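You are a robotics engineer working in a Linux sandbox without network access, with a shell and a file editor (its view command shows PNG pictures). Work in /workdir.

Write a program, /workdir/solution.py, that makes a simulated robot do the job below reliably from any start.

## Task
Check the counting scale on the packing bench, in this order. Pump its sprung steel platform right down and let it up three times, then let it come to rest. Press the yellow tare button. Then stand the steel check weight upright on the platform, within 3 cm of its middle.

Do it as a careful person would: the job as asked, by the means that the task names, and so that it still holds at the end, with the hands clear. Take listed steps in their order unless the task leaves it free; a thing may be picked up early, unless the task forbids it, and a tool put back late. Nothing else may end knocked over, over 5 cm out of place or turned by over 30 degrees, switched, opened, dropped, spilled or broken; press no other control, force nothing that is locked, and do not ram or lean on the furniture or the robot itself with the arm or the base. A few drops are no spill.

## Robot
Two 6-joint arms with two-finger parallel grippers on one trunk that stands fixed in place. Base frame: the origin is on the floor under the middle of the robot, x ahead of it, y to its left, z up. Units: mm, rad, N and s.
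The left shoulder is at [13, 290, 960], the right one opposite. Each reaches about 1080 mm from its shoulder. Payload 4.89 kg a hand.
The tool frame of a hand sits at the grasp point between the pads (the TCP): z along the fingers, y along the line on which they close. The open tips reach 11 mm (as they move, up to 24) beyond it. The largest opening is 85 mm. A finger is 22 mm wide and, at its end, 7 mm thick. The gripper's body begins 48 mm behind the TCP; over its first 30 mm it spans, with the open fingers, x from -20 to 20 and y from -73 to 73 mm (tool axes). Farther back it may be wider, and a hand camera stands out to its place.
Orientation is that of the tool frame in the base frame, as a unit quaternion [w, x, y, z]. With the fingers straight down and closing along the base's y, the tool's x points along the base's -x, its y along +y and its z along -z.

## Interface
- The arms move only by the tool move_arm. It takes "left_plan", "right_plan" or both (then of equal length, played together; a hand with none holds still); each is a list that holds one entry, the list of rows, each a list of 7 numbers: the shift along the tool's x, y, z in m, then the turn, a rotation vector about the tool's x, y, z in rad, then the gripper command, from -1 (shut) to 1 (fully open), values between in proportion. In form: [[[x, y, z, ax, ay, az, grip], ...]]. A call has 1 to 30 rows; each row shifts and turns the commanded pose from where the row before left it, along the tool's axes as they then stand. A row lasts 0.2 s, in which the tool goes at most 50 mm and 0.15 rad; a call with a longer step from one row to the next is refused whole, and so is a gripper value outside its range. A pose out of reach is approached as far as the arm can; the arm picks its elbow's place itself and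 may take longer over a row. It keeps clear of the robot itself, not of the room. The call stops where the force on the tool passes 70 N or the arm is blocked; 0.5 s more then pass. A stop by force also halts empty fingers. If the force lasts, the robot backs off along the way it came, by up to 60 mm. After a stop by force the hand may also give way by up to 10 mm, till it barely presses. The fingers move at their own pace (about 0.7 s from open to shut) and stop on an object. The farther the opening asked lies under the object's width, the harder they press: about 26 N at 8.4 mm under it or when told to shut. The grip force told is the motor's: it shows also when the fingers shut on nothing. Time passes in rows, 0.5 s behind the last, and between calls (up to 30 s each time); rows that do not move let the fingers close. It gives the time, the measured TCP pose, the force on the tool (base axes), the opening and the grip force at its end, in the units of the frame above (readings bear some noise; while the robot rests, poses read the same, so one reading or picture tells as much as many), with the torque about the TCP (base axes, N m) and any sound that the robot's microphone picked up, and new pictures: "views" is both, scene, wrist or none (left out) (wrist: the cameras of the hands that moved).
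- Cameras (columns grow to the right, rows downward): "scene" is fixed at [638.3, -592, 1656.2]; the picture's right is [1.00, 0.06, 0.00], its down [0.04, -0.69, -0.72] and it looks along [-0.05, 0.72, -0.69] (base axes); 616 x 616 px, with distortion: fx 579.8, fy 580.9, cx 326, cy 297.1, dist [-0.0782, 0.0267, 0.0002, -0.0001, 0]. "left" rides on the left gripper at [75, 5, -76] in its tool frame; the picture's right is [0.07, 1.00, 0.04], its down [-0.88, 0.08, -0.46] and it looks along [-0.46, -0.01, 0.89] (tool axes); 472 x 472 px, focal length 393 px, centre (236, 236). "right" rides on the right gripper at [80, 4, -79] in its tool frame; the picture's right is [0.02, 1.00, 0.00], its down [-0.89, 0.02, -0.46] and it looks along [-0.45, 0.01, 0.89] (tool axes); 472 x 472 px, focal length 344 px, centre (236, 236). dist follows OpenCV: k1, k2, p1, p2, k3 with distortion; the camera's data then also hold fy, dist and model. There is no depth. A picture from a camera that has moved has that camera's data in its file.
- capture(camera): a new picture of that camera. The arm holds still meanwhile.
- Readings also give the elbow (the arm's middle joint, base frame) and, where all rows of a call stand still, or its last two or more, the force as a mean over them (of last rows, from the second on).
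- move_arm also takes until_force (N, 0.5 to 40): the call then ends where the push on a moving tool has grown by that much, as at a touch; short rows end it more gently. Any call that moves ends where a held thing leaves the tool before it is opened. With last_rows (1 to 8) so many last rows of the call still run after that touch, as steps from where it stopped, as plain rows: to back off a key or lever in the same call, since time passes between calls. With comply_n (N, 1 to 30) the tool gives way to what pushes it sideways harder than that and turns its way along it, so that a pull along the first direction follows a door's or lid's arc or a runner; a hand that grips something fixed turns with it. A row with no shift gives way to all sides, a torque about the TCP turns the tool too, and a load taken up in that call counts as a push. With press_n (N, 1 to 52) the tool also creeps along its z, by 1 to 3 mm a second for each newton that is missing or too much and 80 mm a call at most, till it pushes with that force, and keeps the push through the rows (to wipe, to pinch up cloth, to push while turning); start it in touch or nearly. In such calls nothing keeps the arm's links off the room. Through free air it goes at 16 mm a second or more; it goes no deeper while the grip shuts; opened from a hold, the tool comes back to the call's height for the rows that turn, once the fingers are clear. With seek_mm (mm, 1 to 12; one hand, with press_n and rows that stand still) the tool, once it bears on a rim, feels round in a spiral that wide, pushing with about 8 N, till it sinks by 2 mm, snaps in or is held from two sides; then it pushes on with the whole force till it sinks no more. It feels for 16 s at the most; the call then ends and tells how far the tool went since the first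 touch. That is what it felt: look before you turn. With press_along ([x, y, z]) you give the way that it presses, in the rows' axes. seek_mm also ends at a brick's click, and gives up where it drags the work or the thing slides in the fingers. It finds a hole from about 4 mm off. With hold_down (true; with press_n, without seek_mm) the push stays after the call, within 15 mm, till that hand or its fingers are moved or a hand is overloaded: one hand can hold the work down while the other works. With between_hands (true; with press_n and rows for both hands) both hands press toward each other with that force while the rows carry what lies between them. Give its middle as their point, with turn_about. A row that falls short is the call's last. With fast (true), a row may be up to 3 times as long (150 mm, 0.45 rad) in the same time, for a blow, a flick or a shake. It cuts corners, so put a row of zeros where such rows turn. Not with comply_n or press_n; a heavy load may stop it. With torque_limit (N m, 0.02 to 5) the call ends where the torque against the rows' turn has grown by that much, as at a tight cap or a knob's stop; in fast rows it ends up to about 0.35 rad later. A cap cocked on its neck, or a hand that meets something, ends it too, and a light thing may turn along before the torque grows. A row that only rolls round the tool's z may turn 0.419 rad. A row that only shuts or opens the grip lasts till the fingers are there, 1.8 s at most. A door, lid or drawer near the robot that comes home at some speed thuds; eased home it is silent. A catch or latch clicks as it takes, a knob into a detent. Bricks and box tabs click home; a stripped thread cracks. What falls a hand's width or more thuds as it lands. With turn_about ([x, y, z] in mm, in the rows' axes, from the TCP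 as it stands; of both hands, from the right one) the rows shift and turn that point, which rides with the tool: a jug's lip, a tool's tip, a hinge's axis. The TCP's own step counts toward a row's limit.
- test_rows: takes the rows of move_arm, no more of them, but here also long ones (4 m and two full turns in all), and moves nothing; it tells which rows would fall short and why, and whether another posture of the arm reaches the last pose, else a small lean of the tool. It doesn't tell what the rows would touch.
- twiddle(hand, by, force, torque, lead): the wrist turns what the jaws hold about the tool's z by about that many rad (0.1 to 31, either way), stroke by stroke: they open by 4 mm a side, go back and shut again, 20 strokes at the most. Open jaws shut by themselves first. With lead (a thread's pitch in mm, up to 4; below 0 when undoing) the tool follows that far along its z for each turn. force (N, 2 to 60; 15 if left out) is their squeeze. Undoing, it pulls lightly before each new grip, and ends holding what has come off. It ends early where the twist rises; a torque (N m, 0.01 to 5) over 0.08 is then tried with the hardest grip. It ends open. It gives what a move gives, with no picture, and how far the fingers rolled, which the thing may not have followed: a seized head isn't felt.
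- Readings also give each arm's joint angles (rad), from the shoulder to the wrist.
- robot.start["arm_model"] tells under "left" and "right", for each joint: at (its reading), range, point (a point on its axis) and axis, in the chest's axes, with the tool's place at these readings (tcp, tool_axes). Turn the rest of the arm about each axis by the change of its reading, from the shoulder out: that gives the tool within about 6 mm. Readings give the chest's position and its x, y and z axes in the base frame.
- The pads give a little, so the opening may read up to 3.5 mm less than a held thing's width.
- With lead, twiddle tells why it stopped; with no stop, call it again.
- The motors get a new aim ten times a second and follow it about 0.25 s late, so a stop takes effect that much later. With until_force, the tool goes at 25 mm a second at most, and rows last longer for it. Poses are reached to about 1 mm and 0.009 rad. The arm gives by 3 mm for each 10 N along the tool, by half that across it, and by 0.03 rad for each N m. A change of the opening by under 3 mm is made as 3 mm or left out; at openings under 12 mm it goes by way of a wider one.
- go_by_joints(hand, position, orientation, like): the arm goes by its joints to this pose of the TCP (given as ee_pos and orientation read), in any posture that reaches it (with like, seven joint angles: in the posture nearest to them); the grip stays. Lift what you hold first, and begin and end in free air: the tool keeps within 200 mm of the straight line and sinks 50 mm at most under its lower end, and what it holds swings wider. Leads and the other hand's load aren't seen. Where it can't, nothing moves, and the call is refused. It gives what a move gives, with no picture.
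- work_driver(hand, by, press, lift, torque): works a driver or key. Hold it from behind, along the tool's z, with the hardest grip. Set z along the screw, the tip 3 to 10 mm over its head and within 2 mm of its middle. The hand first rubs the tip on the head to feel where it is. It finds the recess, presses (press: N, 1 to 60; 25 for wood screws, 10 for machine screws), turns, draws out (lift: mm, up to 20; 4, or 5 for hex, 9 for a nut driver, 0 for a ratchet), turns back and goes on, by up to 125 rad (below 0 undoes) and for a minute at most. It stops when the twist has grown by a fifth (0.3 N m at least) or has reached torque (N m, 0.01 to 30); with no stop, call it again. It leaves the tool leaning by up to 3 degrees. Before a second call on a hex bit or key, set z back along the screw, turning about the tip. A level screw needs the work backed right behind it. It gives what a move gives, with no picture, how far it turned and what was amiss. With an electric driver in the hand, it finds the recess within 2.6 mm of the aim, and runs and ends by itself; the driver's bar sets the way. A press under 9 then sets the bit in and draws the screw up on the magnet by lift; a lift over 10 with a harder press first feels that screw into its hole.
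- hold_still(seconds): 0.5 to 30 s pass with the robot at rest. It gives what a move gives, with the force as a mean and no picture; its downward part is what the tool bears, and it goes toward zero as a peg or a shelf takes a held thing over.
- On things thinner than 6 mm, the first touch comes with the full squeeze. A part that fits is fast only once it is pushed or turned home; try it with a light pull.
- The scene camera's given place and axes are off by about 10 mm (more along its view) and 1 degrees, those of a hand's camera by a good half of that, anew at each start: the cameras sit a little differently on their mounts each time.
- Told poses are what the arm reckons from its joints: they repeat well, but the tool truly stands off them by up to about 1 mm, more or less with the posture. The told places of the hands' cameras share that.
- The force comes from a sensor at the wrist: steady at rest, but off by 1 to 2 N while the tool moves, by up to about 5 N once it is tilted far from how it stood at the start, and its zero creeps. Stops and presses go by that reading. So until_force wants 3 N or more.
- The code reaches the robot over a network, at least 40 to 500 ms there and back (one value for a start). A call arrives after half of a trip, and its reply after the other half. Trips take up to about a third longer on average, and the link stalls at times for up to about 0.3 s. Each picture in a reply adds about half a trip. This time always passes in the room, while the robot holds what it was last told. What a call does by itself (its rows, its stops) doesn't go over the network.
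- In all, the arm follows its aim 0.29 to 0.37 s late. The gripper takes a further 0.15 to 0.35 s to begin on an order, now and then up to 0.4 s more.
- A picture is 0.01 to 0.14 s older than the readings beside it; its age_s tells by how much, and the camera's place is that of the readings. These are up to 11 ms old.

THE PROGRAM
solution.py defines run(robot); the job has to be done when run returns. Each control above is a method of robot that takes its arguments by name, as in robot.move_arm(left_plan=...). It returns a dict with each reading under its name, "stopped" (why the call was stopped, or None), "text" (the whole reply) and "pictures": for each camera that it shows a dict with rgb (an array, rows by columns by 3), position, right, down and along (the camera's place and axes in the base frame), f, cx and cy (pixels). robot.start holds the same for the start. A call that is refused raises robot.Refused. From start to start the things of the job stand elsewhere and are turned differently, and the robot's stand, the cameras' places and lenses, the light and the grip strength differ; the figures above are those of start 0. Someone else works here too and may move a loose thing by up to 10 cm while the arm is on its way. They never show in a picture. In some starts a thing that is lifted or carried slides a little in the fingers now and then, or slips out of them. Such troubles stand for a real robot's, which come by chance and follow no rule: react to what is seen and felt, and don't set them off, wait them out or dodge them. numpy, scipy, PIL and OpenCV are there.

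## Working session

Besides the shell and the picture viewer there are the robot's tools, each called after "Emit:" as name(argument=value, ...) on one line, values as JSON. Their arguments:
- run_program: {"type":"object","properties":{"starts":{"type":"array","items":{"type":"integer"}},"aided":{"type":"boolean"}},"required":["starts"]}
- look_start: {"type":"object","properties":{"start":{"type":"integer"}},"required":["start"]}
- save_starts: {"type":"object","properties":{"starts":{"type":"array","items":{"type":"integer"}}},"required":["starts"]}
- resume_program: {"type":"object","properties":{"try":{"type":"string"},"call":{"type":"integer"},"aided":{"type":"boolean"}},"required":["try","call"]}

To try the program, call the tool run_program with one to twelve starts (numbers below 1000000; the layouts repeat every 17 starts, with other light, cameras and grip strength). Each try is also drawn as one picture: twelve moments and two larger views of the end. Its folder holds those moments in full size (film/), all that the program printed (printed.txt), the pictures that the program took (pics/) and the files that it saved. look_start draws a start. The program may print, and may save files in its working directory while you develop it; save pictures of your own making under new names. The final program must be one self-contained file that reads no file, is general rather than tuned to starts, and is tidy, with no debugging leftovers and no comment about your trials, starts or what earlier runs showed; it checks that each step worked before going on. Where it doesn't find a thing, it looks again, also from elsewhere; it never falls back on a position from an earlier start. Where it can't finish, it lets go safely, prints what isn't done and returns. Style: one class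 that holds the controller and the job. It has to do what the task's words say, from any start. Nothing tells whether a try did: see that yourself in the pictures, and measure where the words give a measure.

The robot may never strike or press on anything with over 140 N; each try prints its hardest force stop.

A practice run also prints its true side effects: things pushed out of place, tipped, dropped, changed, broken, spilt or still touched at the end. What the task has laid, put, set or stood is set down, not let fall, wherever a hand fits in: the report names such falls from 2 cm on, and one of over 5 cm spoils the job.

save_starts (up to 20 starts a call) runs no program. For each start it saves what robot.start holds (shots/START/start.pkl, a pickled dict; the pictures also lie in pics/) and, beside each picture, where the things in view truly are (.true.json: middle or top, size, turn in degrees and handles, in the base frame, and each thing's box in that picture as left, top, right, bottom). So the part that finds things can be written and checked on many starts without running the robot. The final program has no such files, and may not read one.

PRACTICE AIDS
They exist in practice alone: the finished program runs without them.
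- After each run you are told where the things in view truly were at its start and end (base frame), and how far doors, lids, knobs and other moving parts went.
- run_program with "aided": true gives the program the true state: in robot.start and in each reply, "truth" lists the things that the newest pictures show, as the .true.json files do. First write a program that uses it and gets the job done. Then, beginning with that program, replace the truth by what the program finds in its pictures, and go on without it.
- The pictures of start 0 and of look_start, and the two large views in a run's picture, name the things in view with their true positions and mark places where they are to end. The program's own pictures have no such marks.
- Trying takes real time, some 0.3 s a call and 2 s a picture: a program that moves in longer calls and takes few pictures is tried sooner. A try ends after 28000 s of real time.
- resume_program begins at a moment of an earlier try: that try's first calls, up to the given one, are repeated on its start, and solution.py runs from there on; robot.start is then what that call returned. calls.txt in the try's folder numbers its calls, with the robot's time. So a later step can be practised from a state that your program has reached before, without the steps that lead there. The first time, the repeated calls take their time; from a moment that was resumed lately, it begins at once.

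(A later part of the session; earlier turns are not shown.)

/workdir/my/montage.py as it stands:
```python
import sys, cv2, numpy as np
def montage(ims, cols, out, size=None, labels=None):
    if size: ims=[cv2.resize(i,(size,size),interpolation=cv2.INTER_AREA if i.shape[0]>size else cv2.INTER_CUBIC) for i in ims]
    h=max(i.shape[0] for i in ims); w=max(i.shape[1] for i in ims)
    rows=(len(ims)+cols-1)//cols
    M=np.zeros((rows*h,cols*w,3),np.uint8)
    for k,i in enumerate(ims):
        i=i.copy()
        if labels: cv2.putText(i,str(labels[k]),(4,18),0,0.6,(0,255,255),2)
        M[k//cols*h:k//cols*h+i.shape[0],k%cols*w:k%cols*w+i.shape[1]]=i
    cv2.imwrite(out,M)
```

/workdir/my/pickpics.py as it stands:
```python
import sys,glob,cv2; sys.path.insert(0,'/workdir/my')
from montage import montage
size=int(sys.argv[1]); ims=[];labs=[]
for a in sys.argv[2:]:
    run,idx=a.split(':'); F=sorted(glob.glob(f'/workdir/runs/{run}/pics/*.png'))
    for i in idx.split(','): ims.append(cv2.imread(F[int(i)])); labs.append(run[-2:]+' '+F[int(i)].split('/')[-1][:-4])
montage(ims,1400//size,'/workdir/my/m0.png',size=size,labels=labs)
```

Emit:
run_program(starts=[1032,1033,1034,1035,1036])

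```text
start 1032: the program ran to its end; ended at 135 s after 70 calls; force stops 0; side effects: none; picture: runs/029_start1032/film.png
truly, at the start (base frame, mm): counting scale platform middle [781.0, 109.0, 948.0], slid to 0.0 (shut -2.0, open 14.0); counting scale tare button middle [696.0, -73.0, 934.0], slid to -0.0 (shut 0.0, open 5.0); five hundred gram check weight middle [853.0, -413.0, 899.0], turned 161.0 degrees; counting scale pan top [781.0, 109.0, 952.0], turned -51.0 degrees; finished sensor middle [776.0, -275.0, 909.0], turned -8.0 degrees
truly, at the end (base frame, mm): counting scale platform middle [781.0, 109.0, 946.0], slid to 2.0 (shut -2.0, open 14.0); counting scale tare button middle [696.0, -73.0, 934.0], slid to -0.0 (shut 0.0, open 5.0); five hundred gram check weight middle [781.0, 110.0, 977.0], turned -159.0 degrees; counting scale pan top [781.0, 109.0, 950.0], turned -51.0 degrees
truly, parts that move: counting scale platform slides from -2 (shut) to 14 (open) mm: 0 at the start, 0 to 14 on the way, 2 at the end; counting scale tare button slides from 0 (shut) to 5 (open) mm: -0 at the start, -0 to 5 on the way, -0 at the end; pens drawer slides from 0 (shut) to 408 (open) mm: 0 at the start, 0 to 0 on the way, 0 at the end; blisters drawer slides from 0 (shut) to 408 (open) mm: 0 at the start, 0 to 0 on the way, 0 at the end; blister sealer ram slides from 0 (shut) to 55 (open) mm: 0 at the start, 0 to 0 on the way, 0 at the end; blister sealer heat switch turns from 0 (shut) to 90 (open) degrees: 0 at the start, 0 to 0 on the way, 0 at the end
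Done: the platform is pumped, the scale is tared and the weight stands on it.

start 1033: the program ran to its end; ended at 170 s after 85 calls; force stops 0; side effects: none; picture: runs/029_start1033/film.png
truly, at the start (base frame, mm): counting scale platform middle [752.0, 188.0, 960.0], slid to 0.0 (shut -2.0, open 14.0); counting scale tare button middle [674.0, 2.0, 946.0], slid to -0.0 (shut 0.0, open 5.0); five hundred gram check weight middle [926.0, -401.0, 910.0], turned 160.0 degrees; counting scale pan top [752.0, 188.0, 964.0], turned -49.0 degrees; finished sensor middle [832.0, -281.0, 921.0], turned -25.0 degrees
truly, at the end (base frame, mm): counting scale platform middle [752.0, 188.0, 958.0], slid to 2.0 (shut -2.0, open 14.0); counting scale tare button middle [674.0, 2.0, 946.0], slid to -0.0 (shut 0.0, open 5.0); five hundred gram check weight middle [750.0, 187.0, 988.0], turned -151.0 degrees; counting scale pan top [752.0, 188.0, 962.0], turned -49.0 degrees; finished sensor middle [901.0, -147.0, 921.0], turned -68.0 degrees
truly, parts that move: counting scale platform slides from -2 (shut) to 14 (open) mm: 0 at the start, 0 to 14 on the way, 2 at the end; counting scale tare button slides from 0 (shut) to 5 (open) mm: -0 at the start, -0 to 5 on the way, -0 at the end; pens drawer slides from 0 (shut) to 408 (open) mm: 0 at the start, 0 to 0 on the way, 0 at the end; blisters drawer slides from 0 (shut) to 408 (open) mm: 0 at the start, 0 to 0 on the way, 0 at the end; blister sealer ram slides from 0 (shut) to 55 (open) mm: 0 at the start, 0 to 0 on the way, 0 at the end; blister sealer lever turns from 0 (shut) to 80 (open) degrees: -0 at the start, -0 to -0 on the way, -0 at the end
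The weight slipped out while lifted.
Done: the platform is pumped, the scale is tared and the weight stands on it.

start 1034: the program ran to its end; ended at 155 s after 70 calls; force stops 0; side effects: none; picture: runs/029_start1034/film.png
truly, at the start (base frame, mm): counting scale platform middle [661.0, 273.0, 958.0], slid to 0.0 (shut -2.0, open 14.0); counting scale tare button middle [620.0, 76.0, 944.0], slid to -0.0 (shut 0.0, open 5.0); five hundred gram check weight middle [1018.0, -313.0, 908.0], turned 123.0 degrees; counting scale pan top [661.0, 273.0, 962.0], turned -38.0 degrees
truly, at the end (base frame, mm): counting scale platform middle [661.0, 273.0, 956.0], slid to 2.0 (shut -2.0, open 14.0); counting scale tare button middle [620.0, 76.0, 944.0], slid to -0.0 (shut 0.0, open 5.0); five hundred gram check weight middle [659.0, 273.0, 986.0], turned 167.0 degrees; counting scale pan top [661.0, 273.0, 960.0], turned -38.0 degrees; finished sensor middle [856.0, -3.0, 919.0], turned -30.0 degrees
truly, parts that move: counting scale platform slides from -2 (shut) to 14 (open) mm: 0 at the start, 0 to 14 on the way, 2 at the end; counting scale tare button slides from 0 (shut) to 5 (open) mm: -0 at the start, -0 to 5 on the way, -0 at the end; pens drawer slides from 0 (shut) to 408 (open) mm: 0 at the start, 0 to 0 on the way, 0 at the end; blisters drawer slides from 0 (shut) to 408 (open) mm: 0 at the start, 0 to 0 on the way, 0 at the end; blister sealer ram slides from 0 (shut) to 55 (open) mm: 0 at the start, 0 to 0 on the way, 0 at the end; blister sealer lever turns from 0 (shut) to 80 (open) degrees: -0 at the start, -0 to -0 on the way, -0 at the end; blister sealer heat switch turns from 0 (shut) to 90 (open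) degrees: 0 at the start, 0 to 0 on the way, 0 at the end
Done: the platform is pumped, the scale is tared and the weight stands on it.

start 1035: the program ran to its end; ended at 149 s after 71 calls; force stops 0; side effects: none; picture: runs/029_start1035/film.png
truly, at the start (base frame, mm): counting scale platform middle [734.0, 68.0, 963.0], slid to 0.0 (shut -2.0, open 14.0); counting scale tare button middle [649.0, -114.0, 950.0], slid to -0.0 (shut 0.0, open 5.0); five hundred gram check weight middle [924.0, -500.0, 914.0], turned 127.0 degrees; counting scale pan top [734.0, 68.0, 967.0], turned -52.0 degrees
truly, at the end (base frame, mm): counting scale platform middle [734.0, 68.0, 962.0], slid to 2.0 (shut -2.0, open 14.0); counting scale tare button middle [649.0, -114.0, 950.0], slid to -0.0 (shut 0.0, open 5.0); five hundred gram check weight middle [734.0, 69.0, 992.0], turned 170.0 degrees; counting scale pan top [734.0, 68.0, 966.0], turned -52.0 degrees; finished sensor middle [736.0, -228.0, 924.0], turned -89.0 degrees
truly, parts that move: counting scale platform slides from -2 (shut) to 14 (open) mm: 0 at the start, 0 to 14 on the way, 2 at the end; counting scale tare button slides from 0 (shut) to 5 (open) mm: -0 at the start, -0 to 5 on the way, -0 at the end; pens drawer slides from 0 (shut) to 408 (open) mm: 0 at the start, 0 to 0 on the way, 0 at the end; blisters drawer slides from 0 (shut) to 408 (open) mm: 0 at the start, 0 to 0 on the way, 0 at the end; blister sealer ram slides from 0 (shut) to 55 (open) mm: 0 at the start, 0 to 0 on the way, 0 at the end; blister sealer lever turns from 0 (shut) to 80 (open) degrees: -0 at the start, -0 to -0 on the way, -0 at the end; blister sealer heat switch turns from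 0 (shut) to 90 (open) degrees: 0 at the start, 0 to 0 on the way, 0 at the end
Done: the platform is pumped, the scale is tared and the weight stands on it.

start 1036: the program ran to its end; ended at 167 s after 72 calls; force stops 0; side effects: none; picture: runs/029_start1036/film.png
truly, at the start (base frame, mm): counting scale platform middle [747.0, 216.0, 965.0], slid to 0.0 (shut -2.0, open 14.0); counting scale tare button middle [694.0, 22.0, 951.0], slid to -0.0 (shut 0.0, open 5.0); five hundred gram check weight middle [959.0, -241.0, 915.0], turned -159.0 degrees; counting scale pan top [747.0, 216.0, 969.0], turned -42.0 degrees
truly, at the end (base frame, mm): counting scale platform middle [747.0, 216.0, 963.0], slid to 2.0 (shut -2.0, open 14.0); counting scale tare button middle [694.0, 22.0, 951.0], slid to -0.0 (shut 0.0, open 5.0); five hundred gram check weight middle [746.0, 217.0, 993.0], turned -127.0 degrees; counting scale pan top [747.0, 216.0, 967.0], turned -42.0 degrees; finished sensor middle [896.0, -88.0, 926.0], turned -1.0 degrees; finished sensor middle [990.0, 39.0, 926.0], turned -20.0 degrees
truly, parts that move: counting scale platform slides from -2 (shut) to 14 (open) mm: 0 at the start, 0 to 14 on the way, 2 at the end; counting scale tare button slides from 0 (shut) to 5 (open) mm: -0 at the start, -0 to 5 on the way, -0 at the end; pens drawer slides from 0 (shut) to 408 (open) mm: 0 at the start, 0 to 0 on the way, 0 at the end; blisters drawer slides from 0 (shut) to 408 (open) mm: 0 at the start, 0 to 0 on the way, 0 at the end; blister sealer ram slides from 0 (shut) to 55 (open) mm: 0 at the start, 0 to 0 on the way, 0 at the end; blister sealer lever turns from 0 (shut) to 80 (open) degrees: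 -0 at the start, -0 to -0 on the way, -0 at the end
Done: the platform is pumped, the scale is tared and the weight stands on it.
```

```bash
cd /workdir && python my/pickpics.py 280 028_start1020:12,15 028_start1025:12,15,-1 028_start1021:12,13,14,15,-1 028_start1026:12,15,16,17,18
```

```text
(no output)
```

View /workdir/my/m0.png

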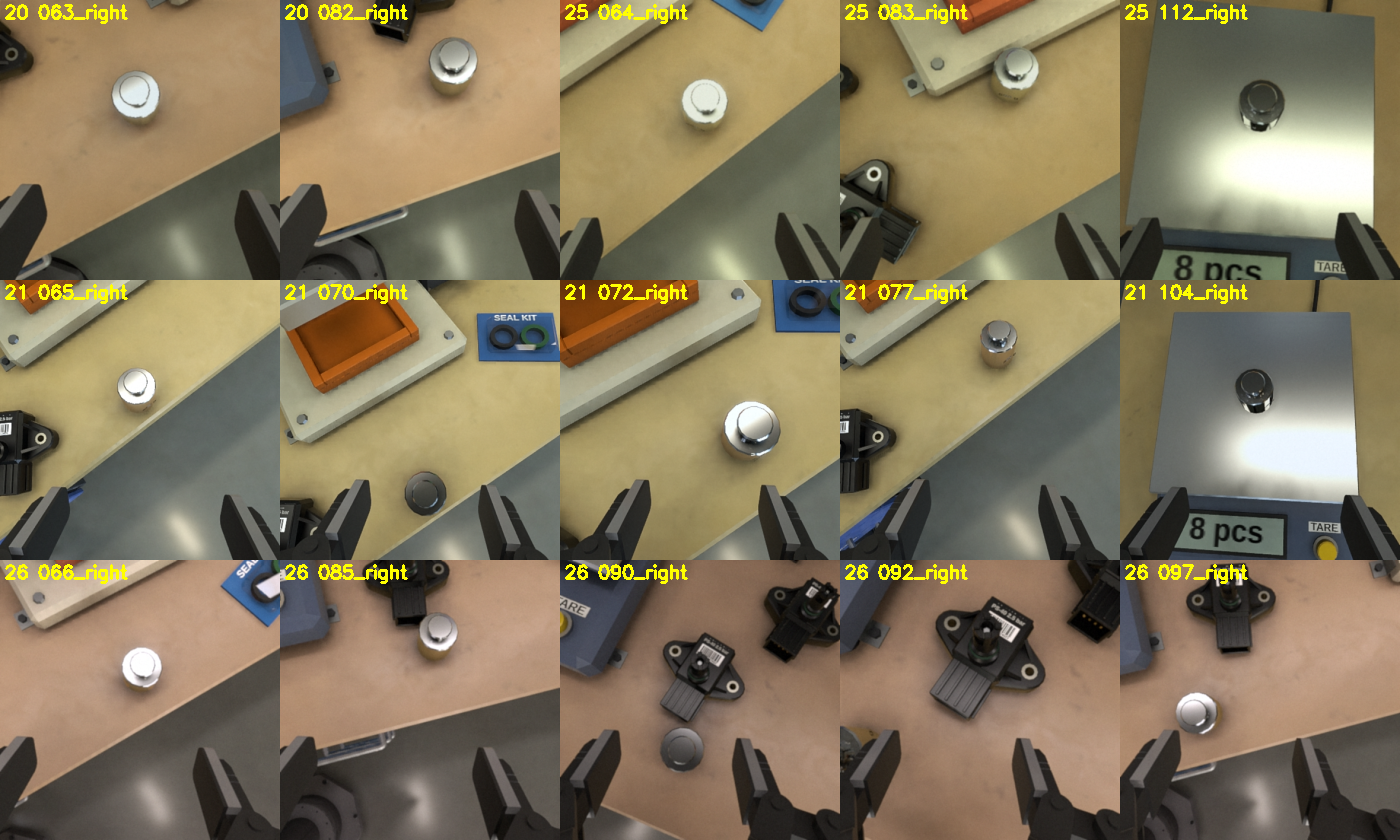

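```bash
cd /workdir && cmp solution.py runs/028_start1020/solution.py && cmp solution.py runs/029_start1036/solution.py && echo same && grep -n "^import\|^from\|#" solution.py | grep -v -- "----" | cut -c1-150
```

```text
same
6:from straight down, swung to the left of the arm's plane, and rolled (pi: the camera is on top).
9:from itertools import product
11:import cv2
12:import numpy as np
13:from scipy import ndimage
14:from scipy.optimize import least_squares
15:from scipy.spatial.transform import Rotation
19:# The scale, in its own frame. Rectangles are (x0, x1, y0, y1).
31:# The weight: its width in the grip, its load in N, and the (radius, height) of its two upper edges.
37:# The part of the bench that is mapped, and the points on it that the hand's camera looks at.
43:# The arm and the hand.
49:PLUMB_VIEW = 0.35  # the tilt at which the hand's camera looks straight down
54:# Spheres (x, y, z, radius) in the tool frame that enclose the hand when it is opened for the weight.
```

View /workdir/runs/029_start1033/film.png

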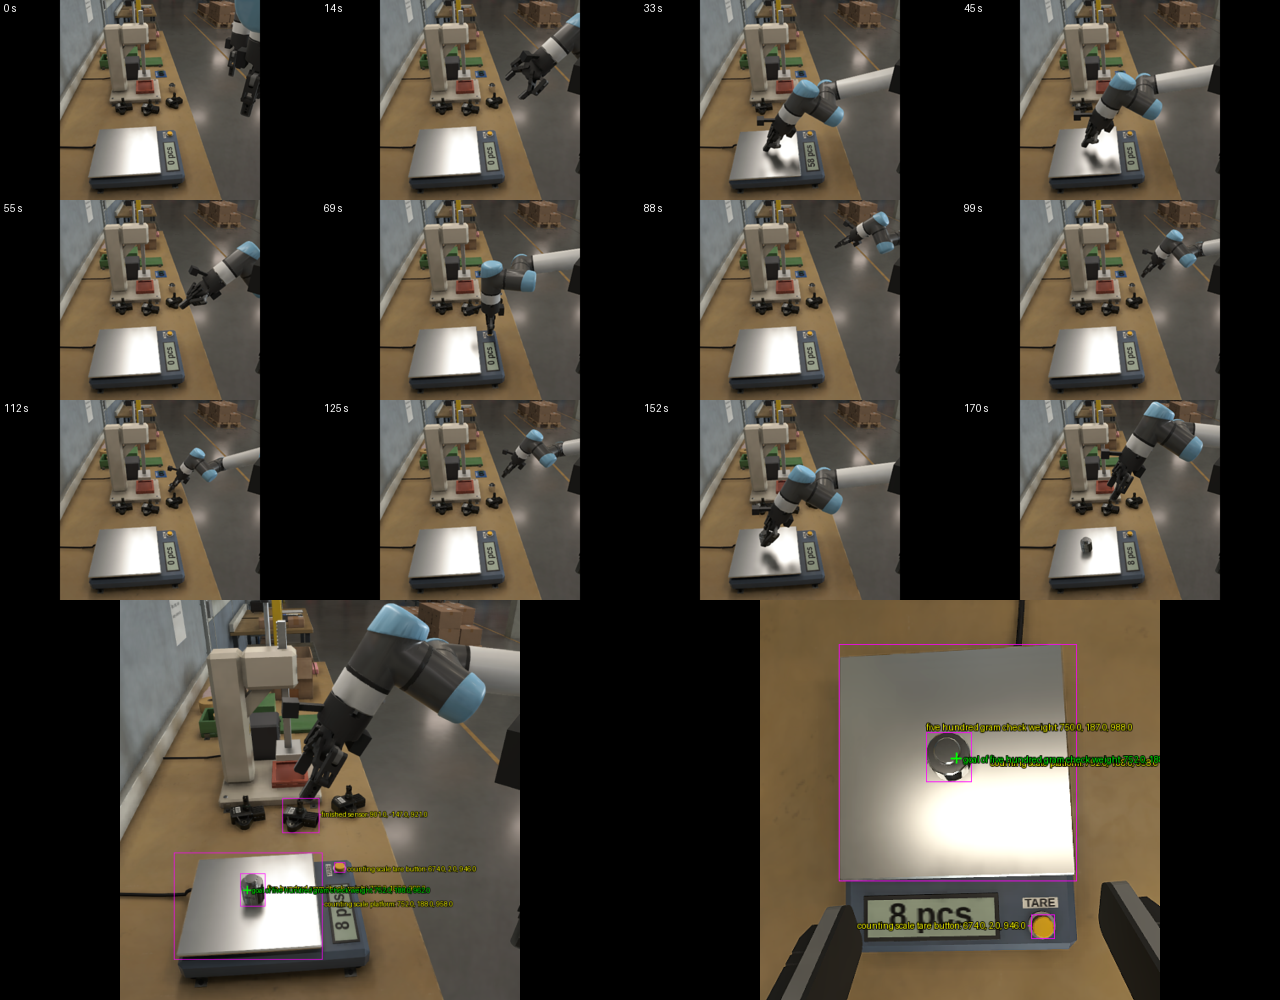

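```bash
cd /workdir && md5sum solution.py my/main.py my/final_candidate.py && python3 -m py_compile solution.py && wc -l solution.py && ls -d runs/028* runs/029* && ls runs/029_start1033 && grep -nE "open\(|imwrite|np\.save|np\.load|pickle|truth" solution.py; for d in runs/028* runs/029*; do echo "== $d"; tail -n 4 $d/printed.txt; done
```

```text
cf7a4156a9743ecbfc6c33589b460ad9  solution.py
cf7a4156a9743ecbfc6c33589b460ad9  my/main.py
cf7a4156a9743ecbfc6c33589b460ad9  my/final_candidate.py
999 solution.py
runs/028_start1020
runs/028_start1021
runs/028_start1022
runs/028_start1023
runs/028_start1024
runs/028_start1025
runs/028_start1026
runs/028_start1027
runs/028_start1028
runs/028_start1029
runs/028_start1030
runs/028_start1031
runs/029_start1032
runs/029_start1033
runs/029_start1034
runs/029_start1035
runs/029_start1036
calls.txt
film
film.png
pics
printed.txt
solution.py
== runs/028_start1020
The weight slipped out while carried, or wasn't felt to stand.
Done: the platform is pumped, the scale is tared and the weight stands on it.
== runs/028_start1021
The weight had moved or wasn't reached.
Done: the platform is pumped, the scale is tared and the weight stands on it.
== runs/028_start1022
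Done: the platform is pumped, the scale is tared and the weight stands on it.
== runs/028_start1023
Done: the platform is pumped, the scale is tared and the weight stands on it.
== runs/028_start1024
Done: the platform is pumped, the scale is tared and the weight stands on it.
== runs/028_start1025
The weight slipped out while carried, or wasn't felt to stand.
Done: the platform is pumped, the scale is tared and the weight stands on it.
== runs/028_start1026
The weight slipped out while carried, or wasn't felt to stand.
The weight had moved or wasn't reached.
Done: the platform is pumped, the scale is tared and the weight stands on it.
== runs/028_start1027
Done: the platform is pumped, the scale is tared and the weight stands on it.
== runs/028_start1028
Done: the platform is pumped, the scale is tared and the weight stands on it.
== runs/028_start1029
Done: the platform is pumped, the scale is tared and the weight stands on it.
== runs/028_start1030
Done: the platform is pumped, the scale is tared and the weight stands on it.
== runs/028_start1031
Done: the platform is pumped, the scale is tared and the weight stands on it.
== runs/029_start1032
Done: the platform is pumped, the scale is tared and the weight stands on it.
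== runs/029_start1033
The weight slipped out while lifted.
Done: the platform is pumped, the scale is tared and the weight stands on it.
== runs/029_start1034
Done: the platform is pumped, the scale is tared and the weight stands on it.
== runs/029_start1035
Done: the platform is pumped, the scale is tared and the weight stands on it.
== runs/029_start1036
Done: the platform is pumped, the scale is tared and the weight stands on it.
```

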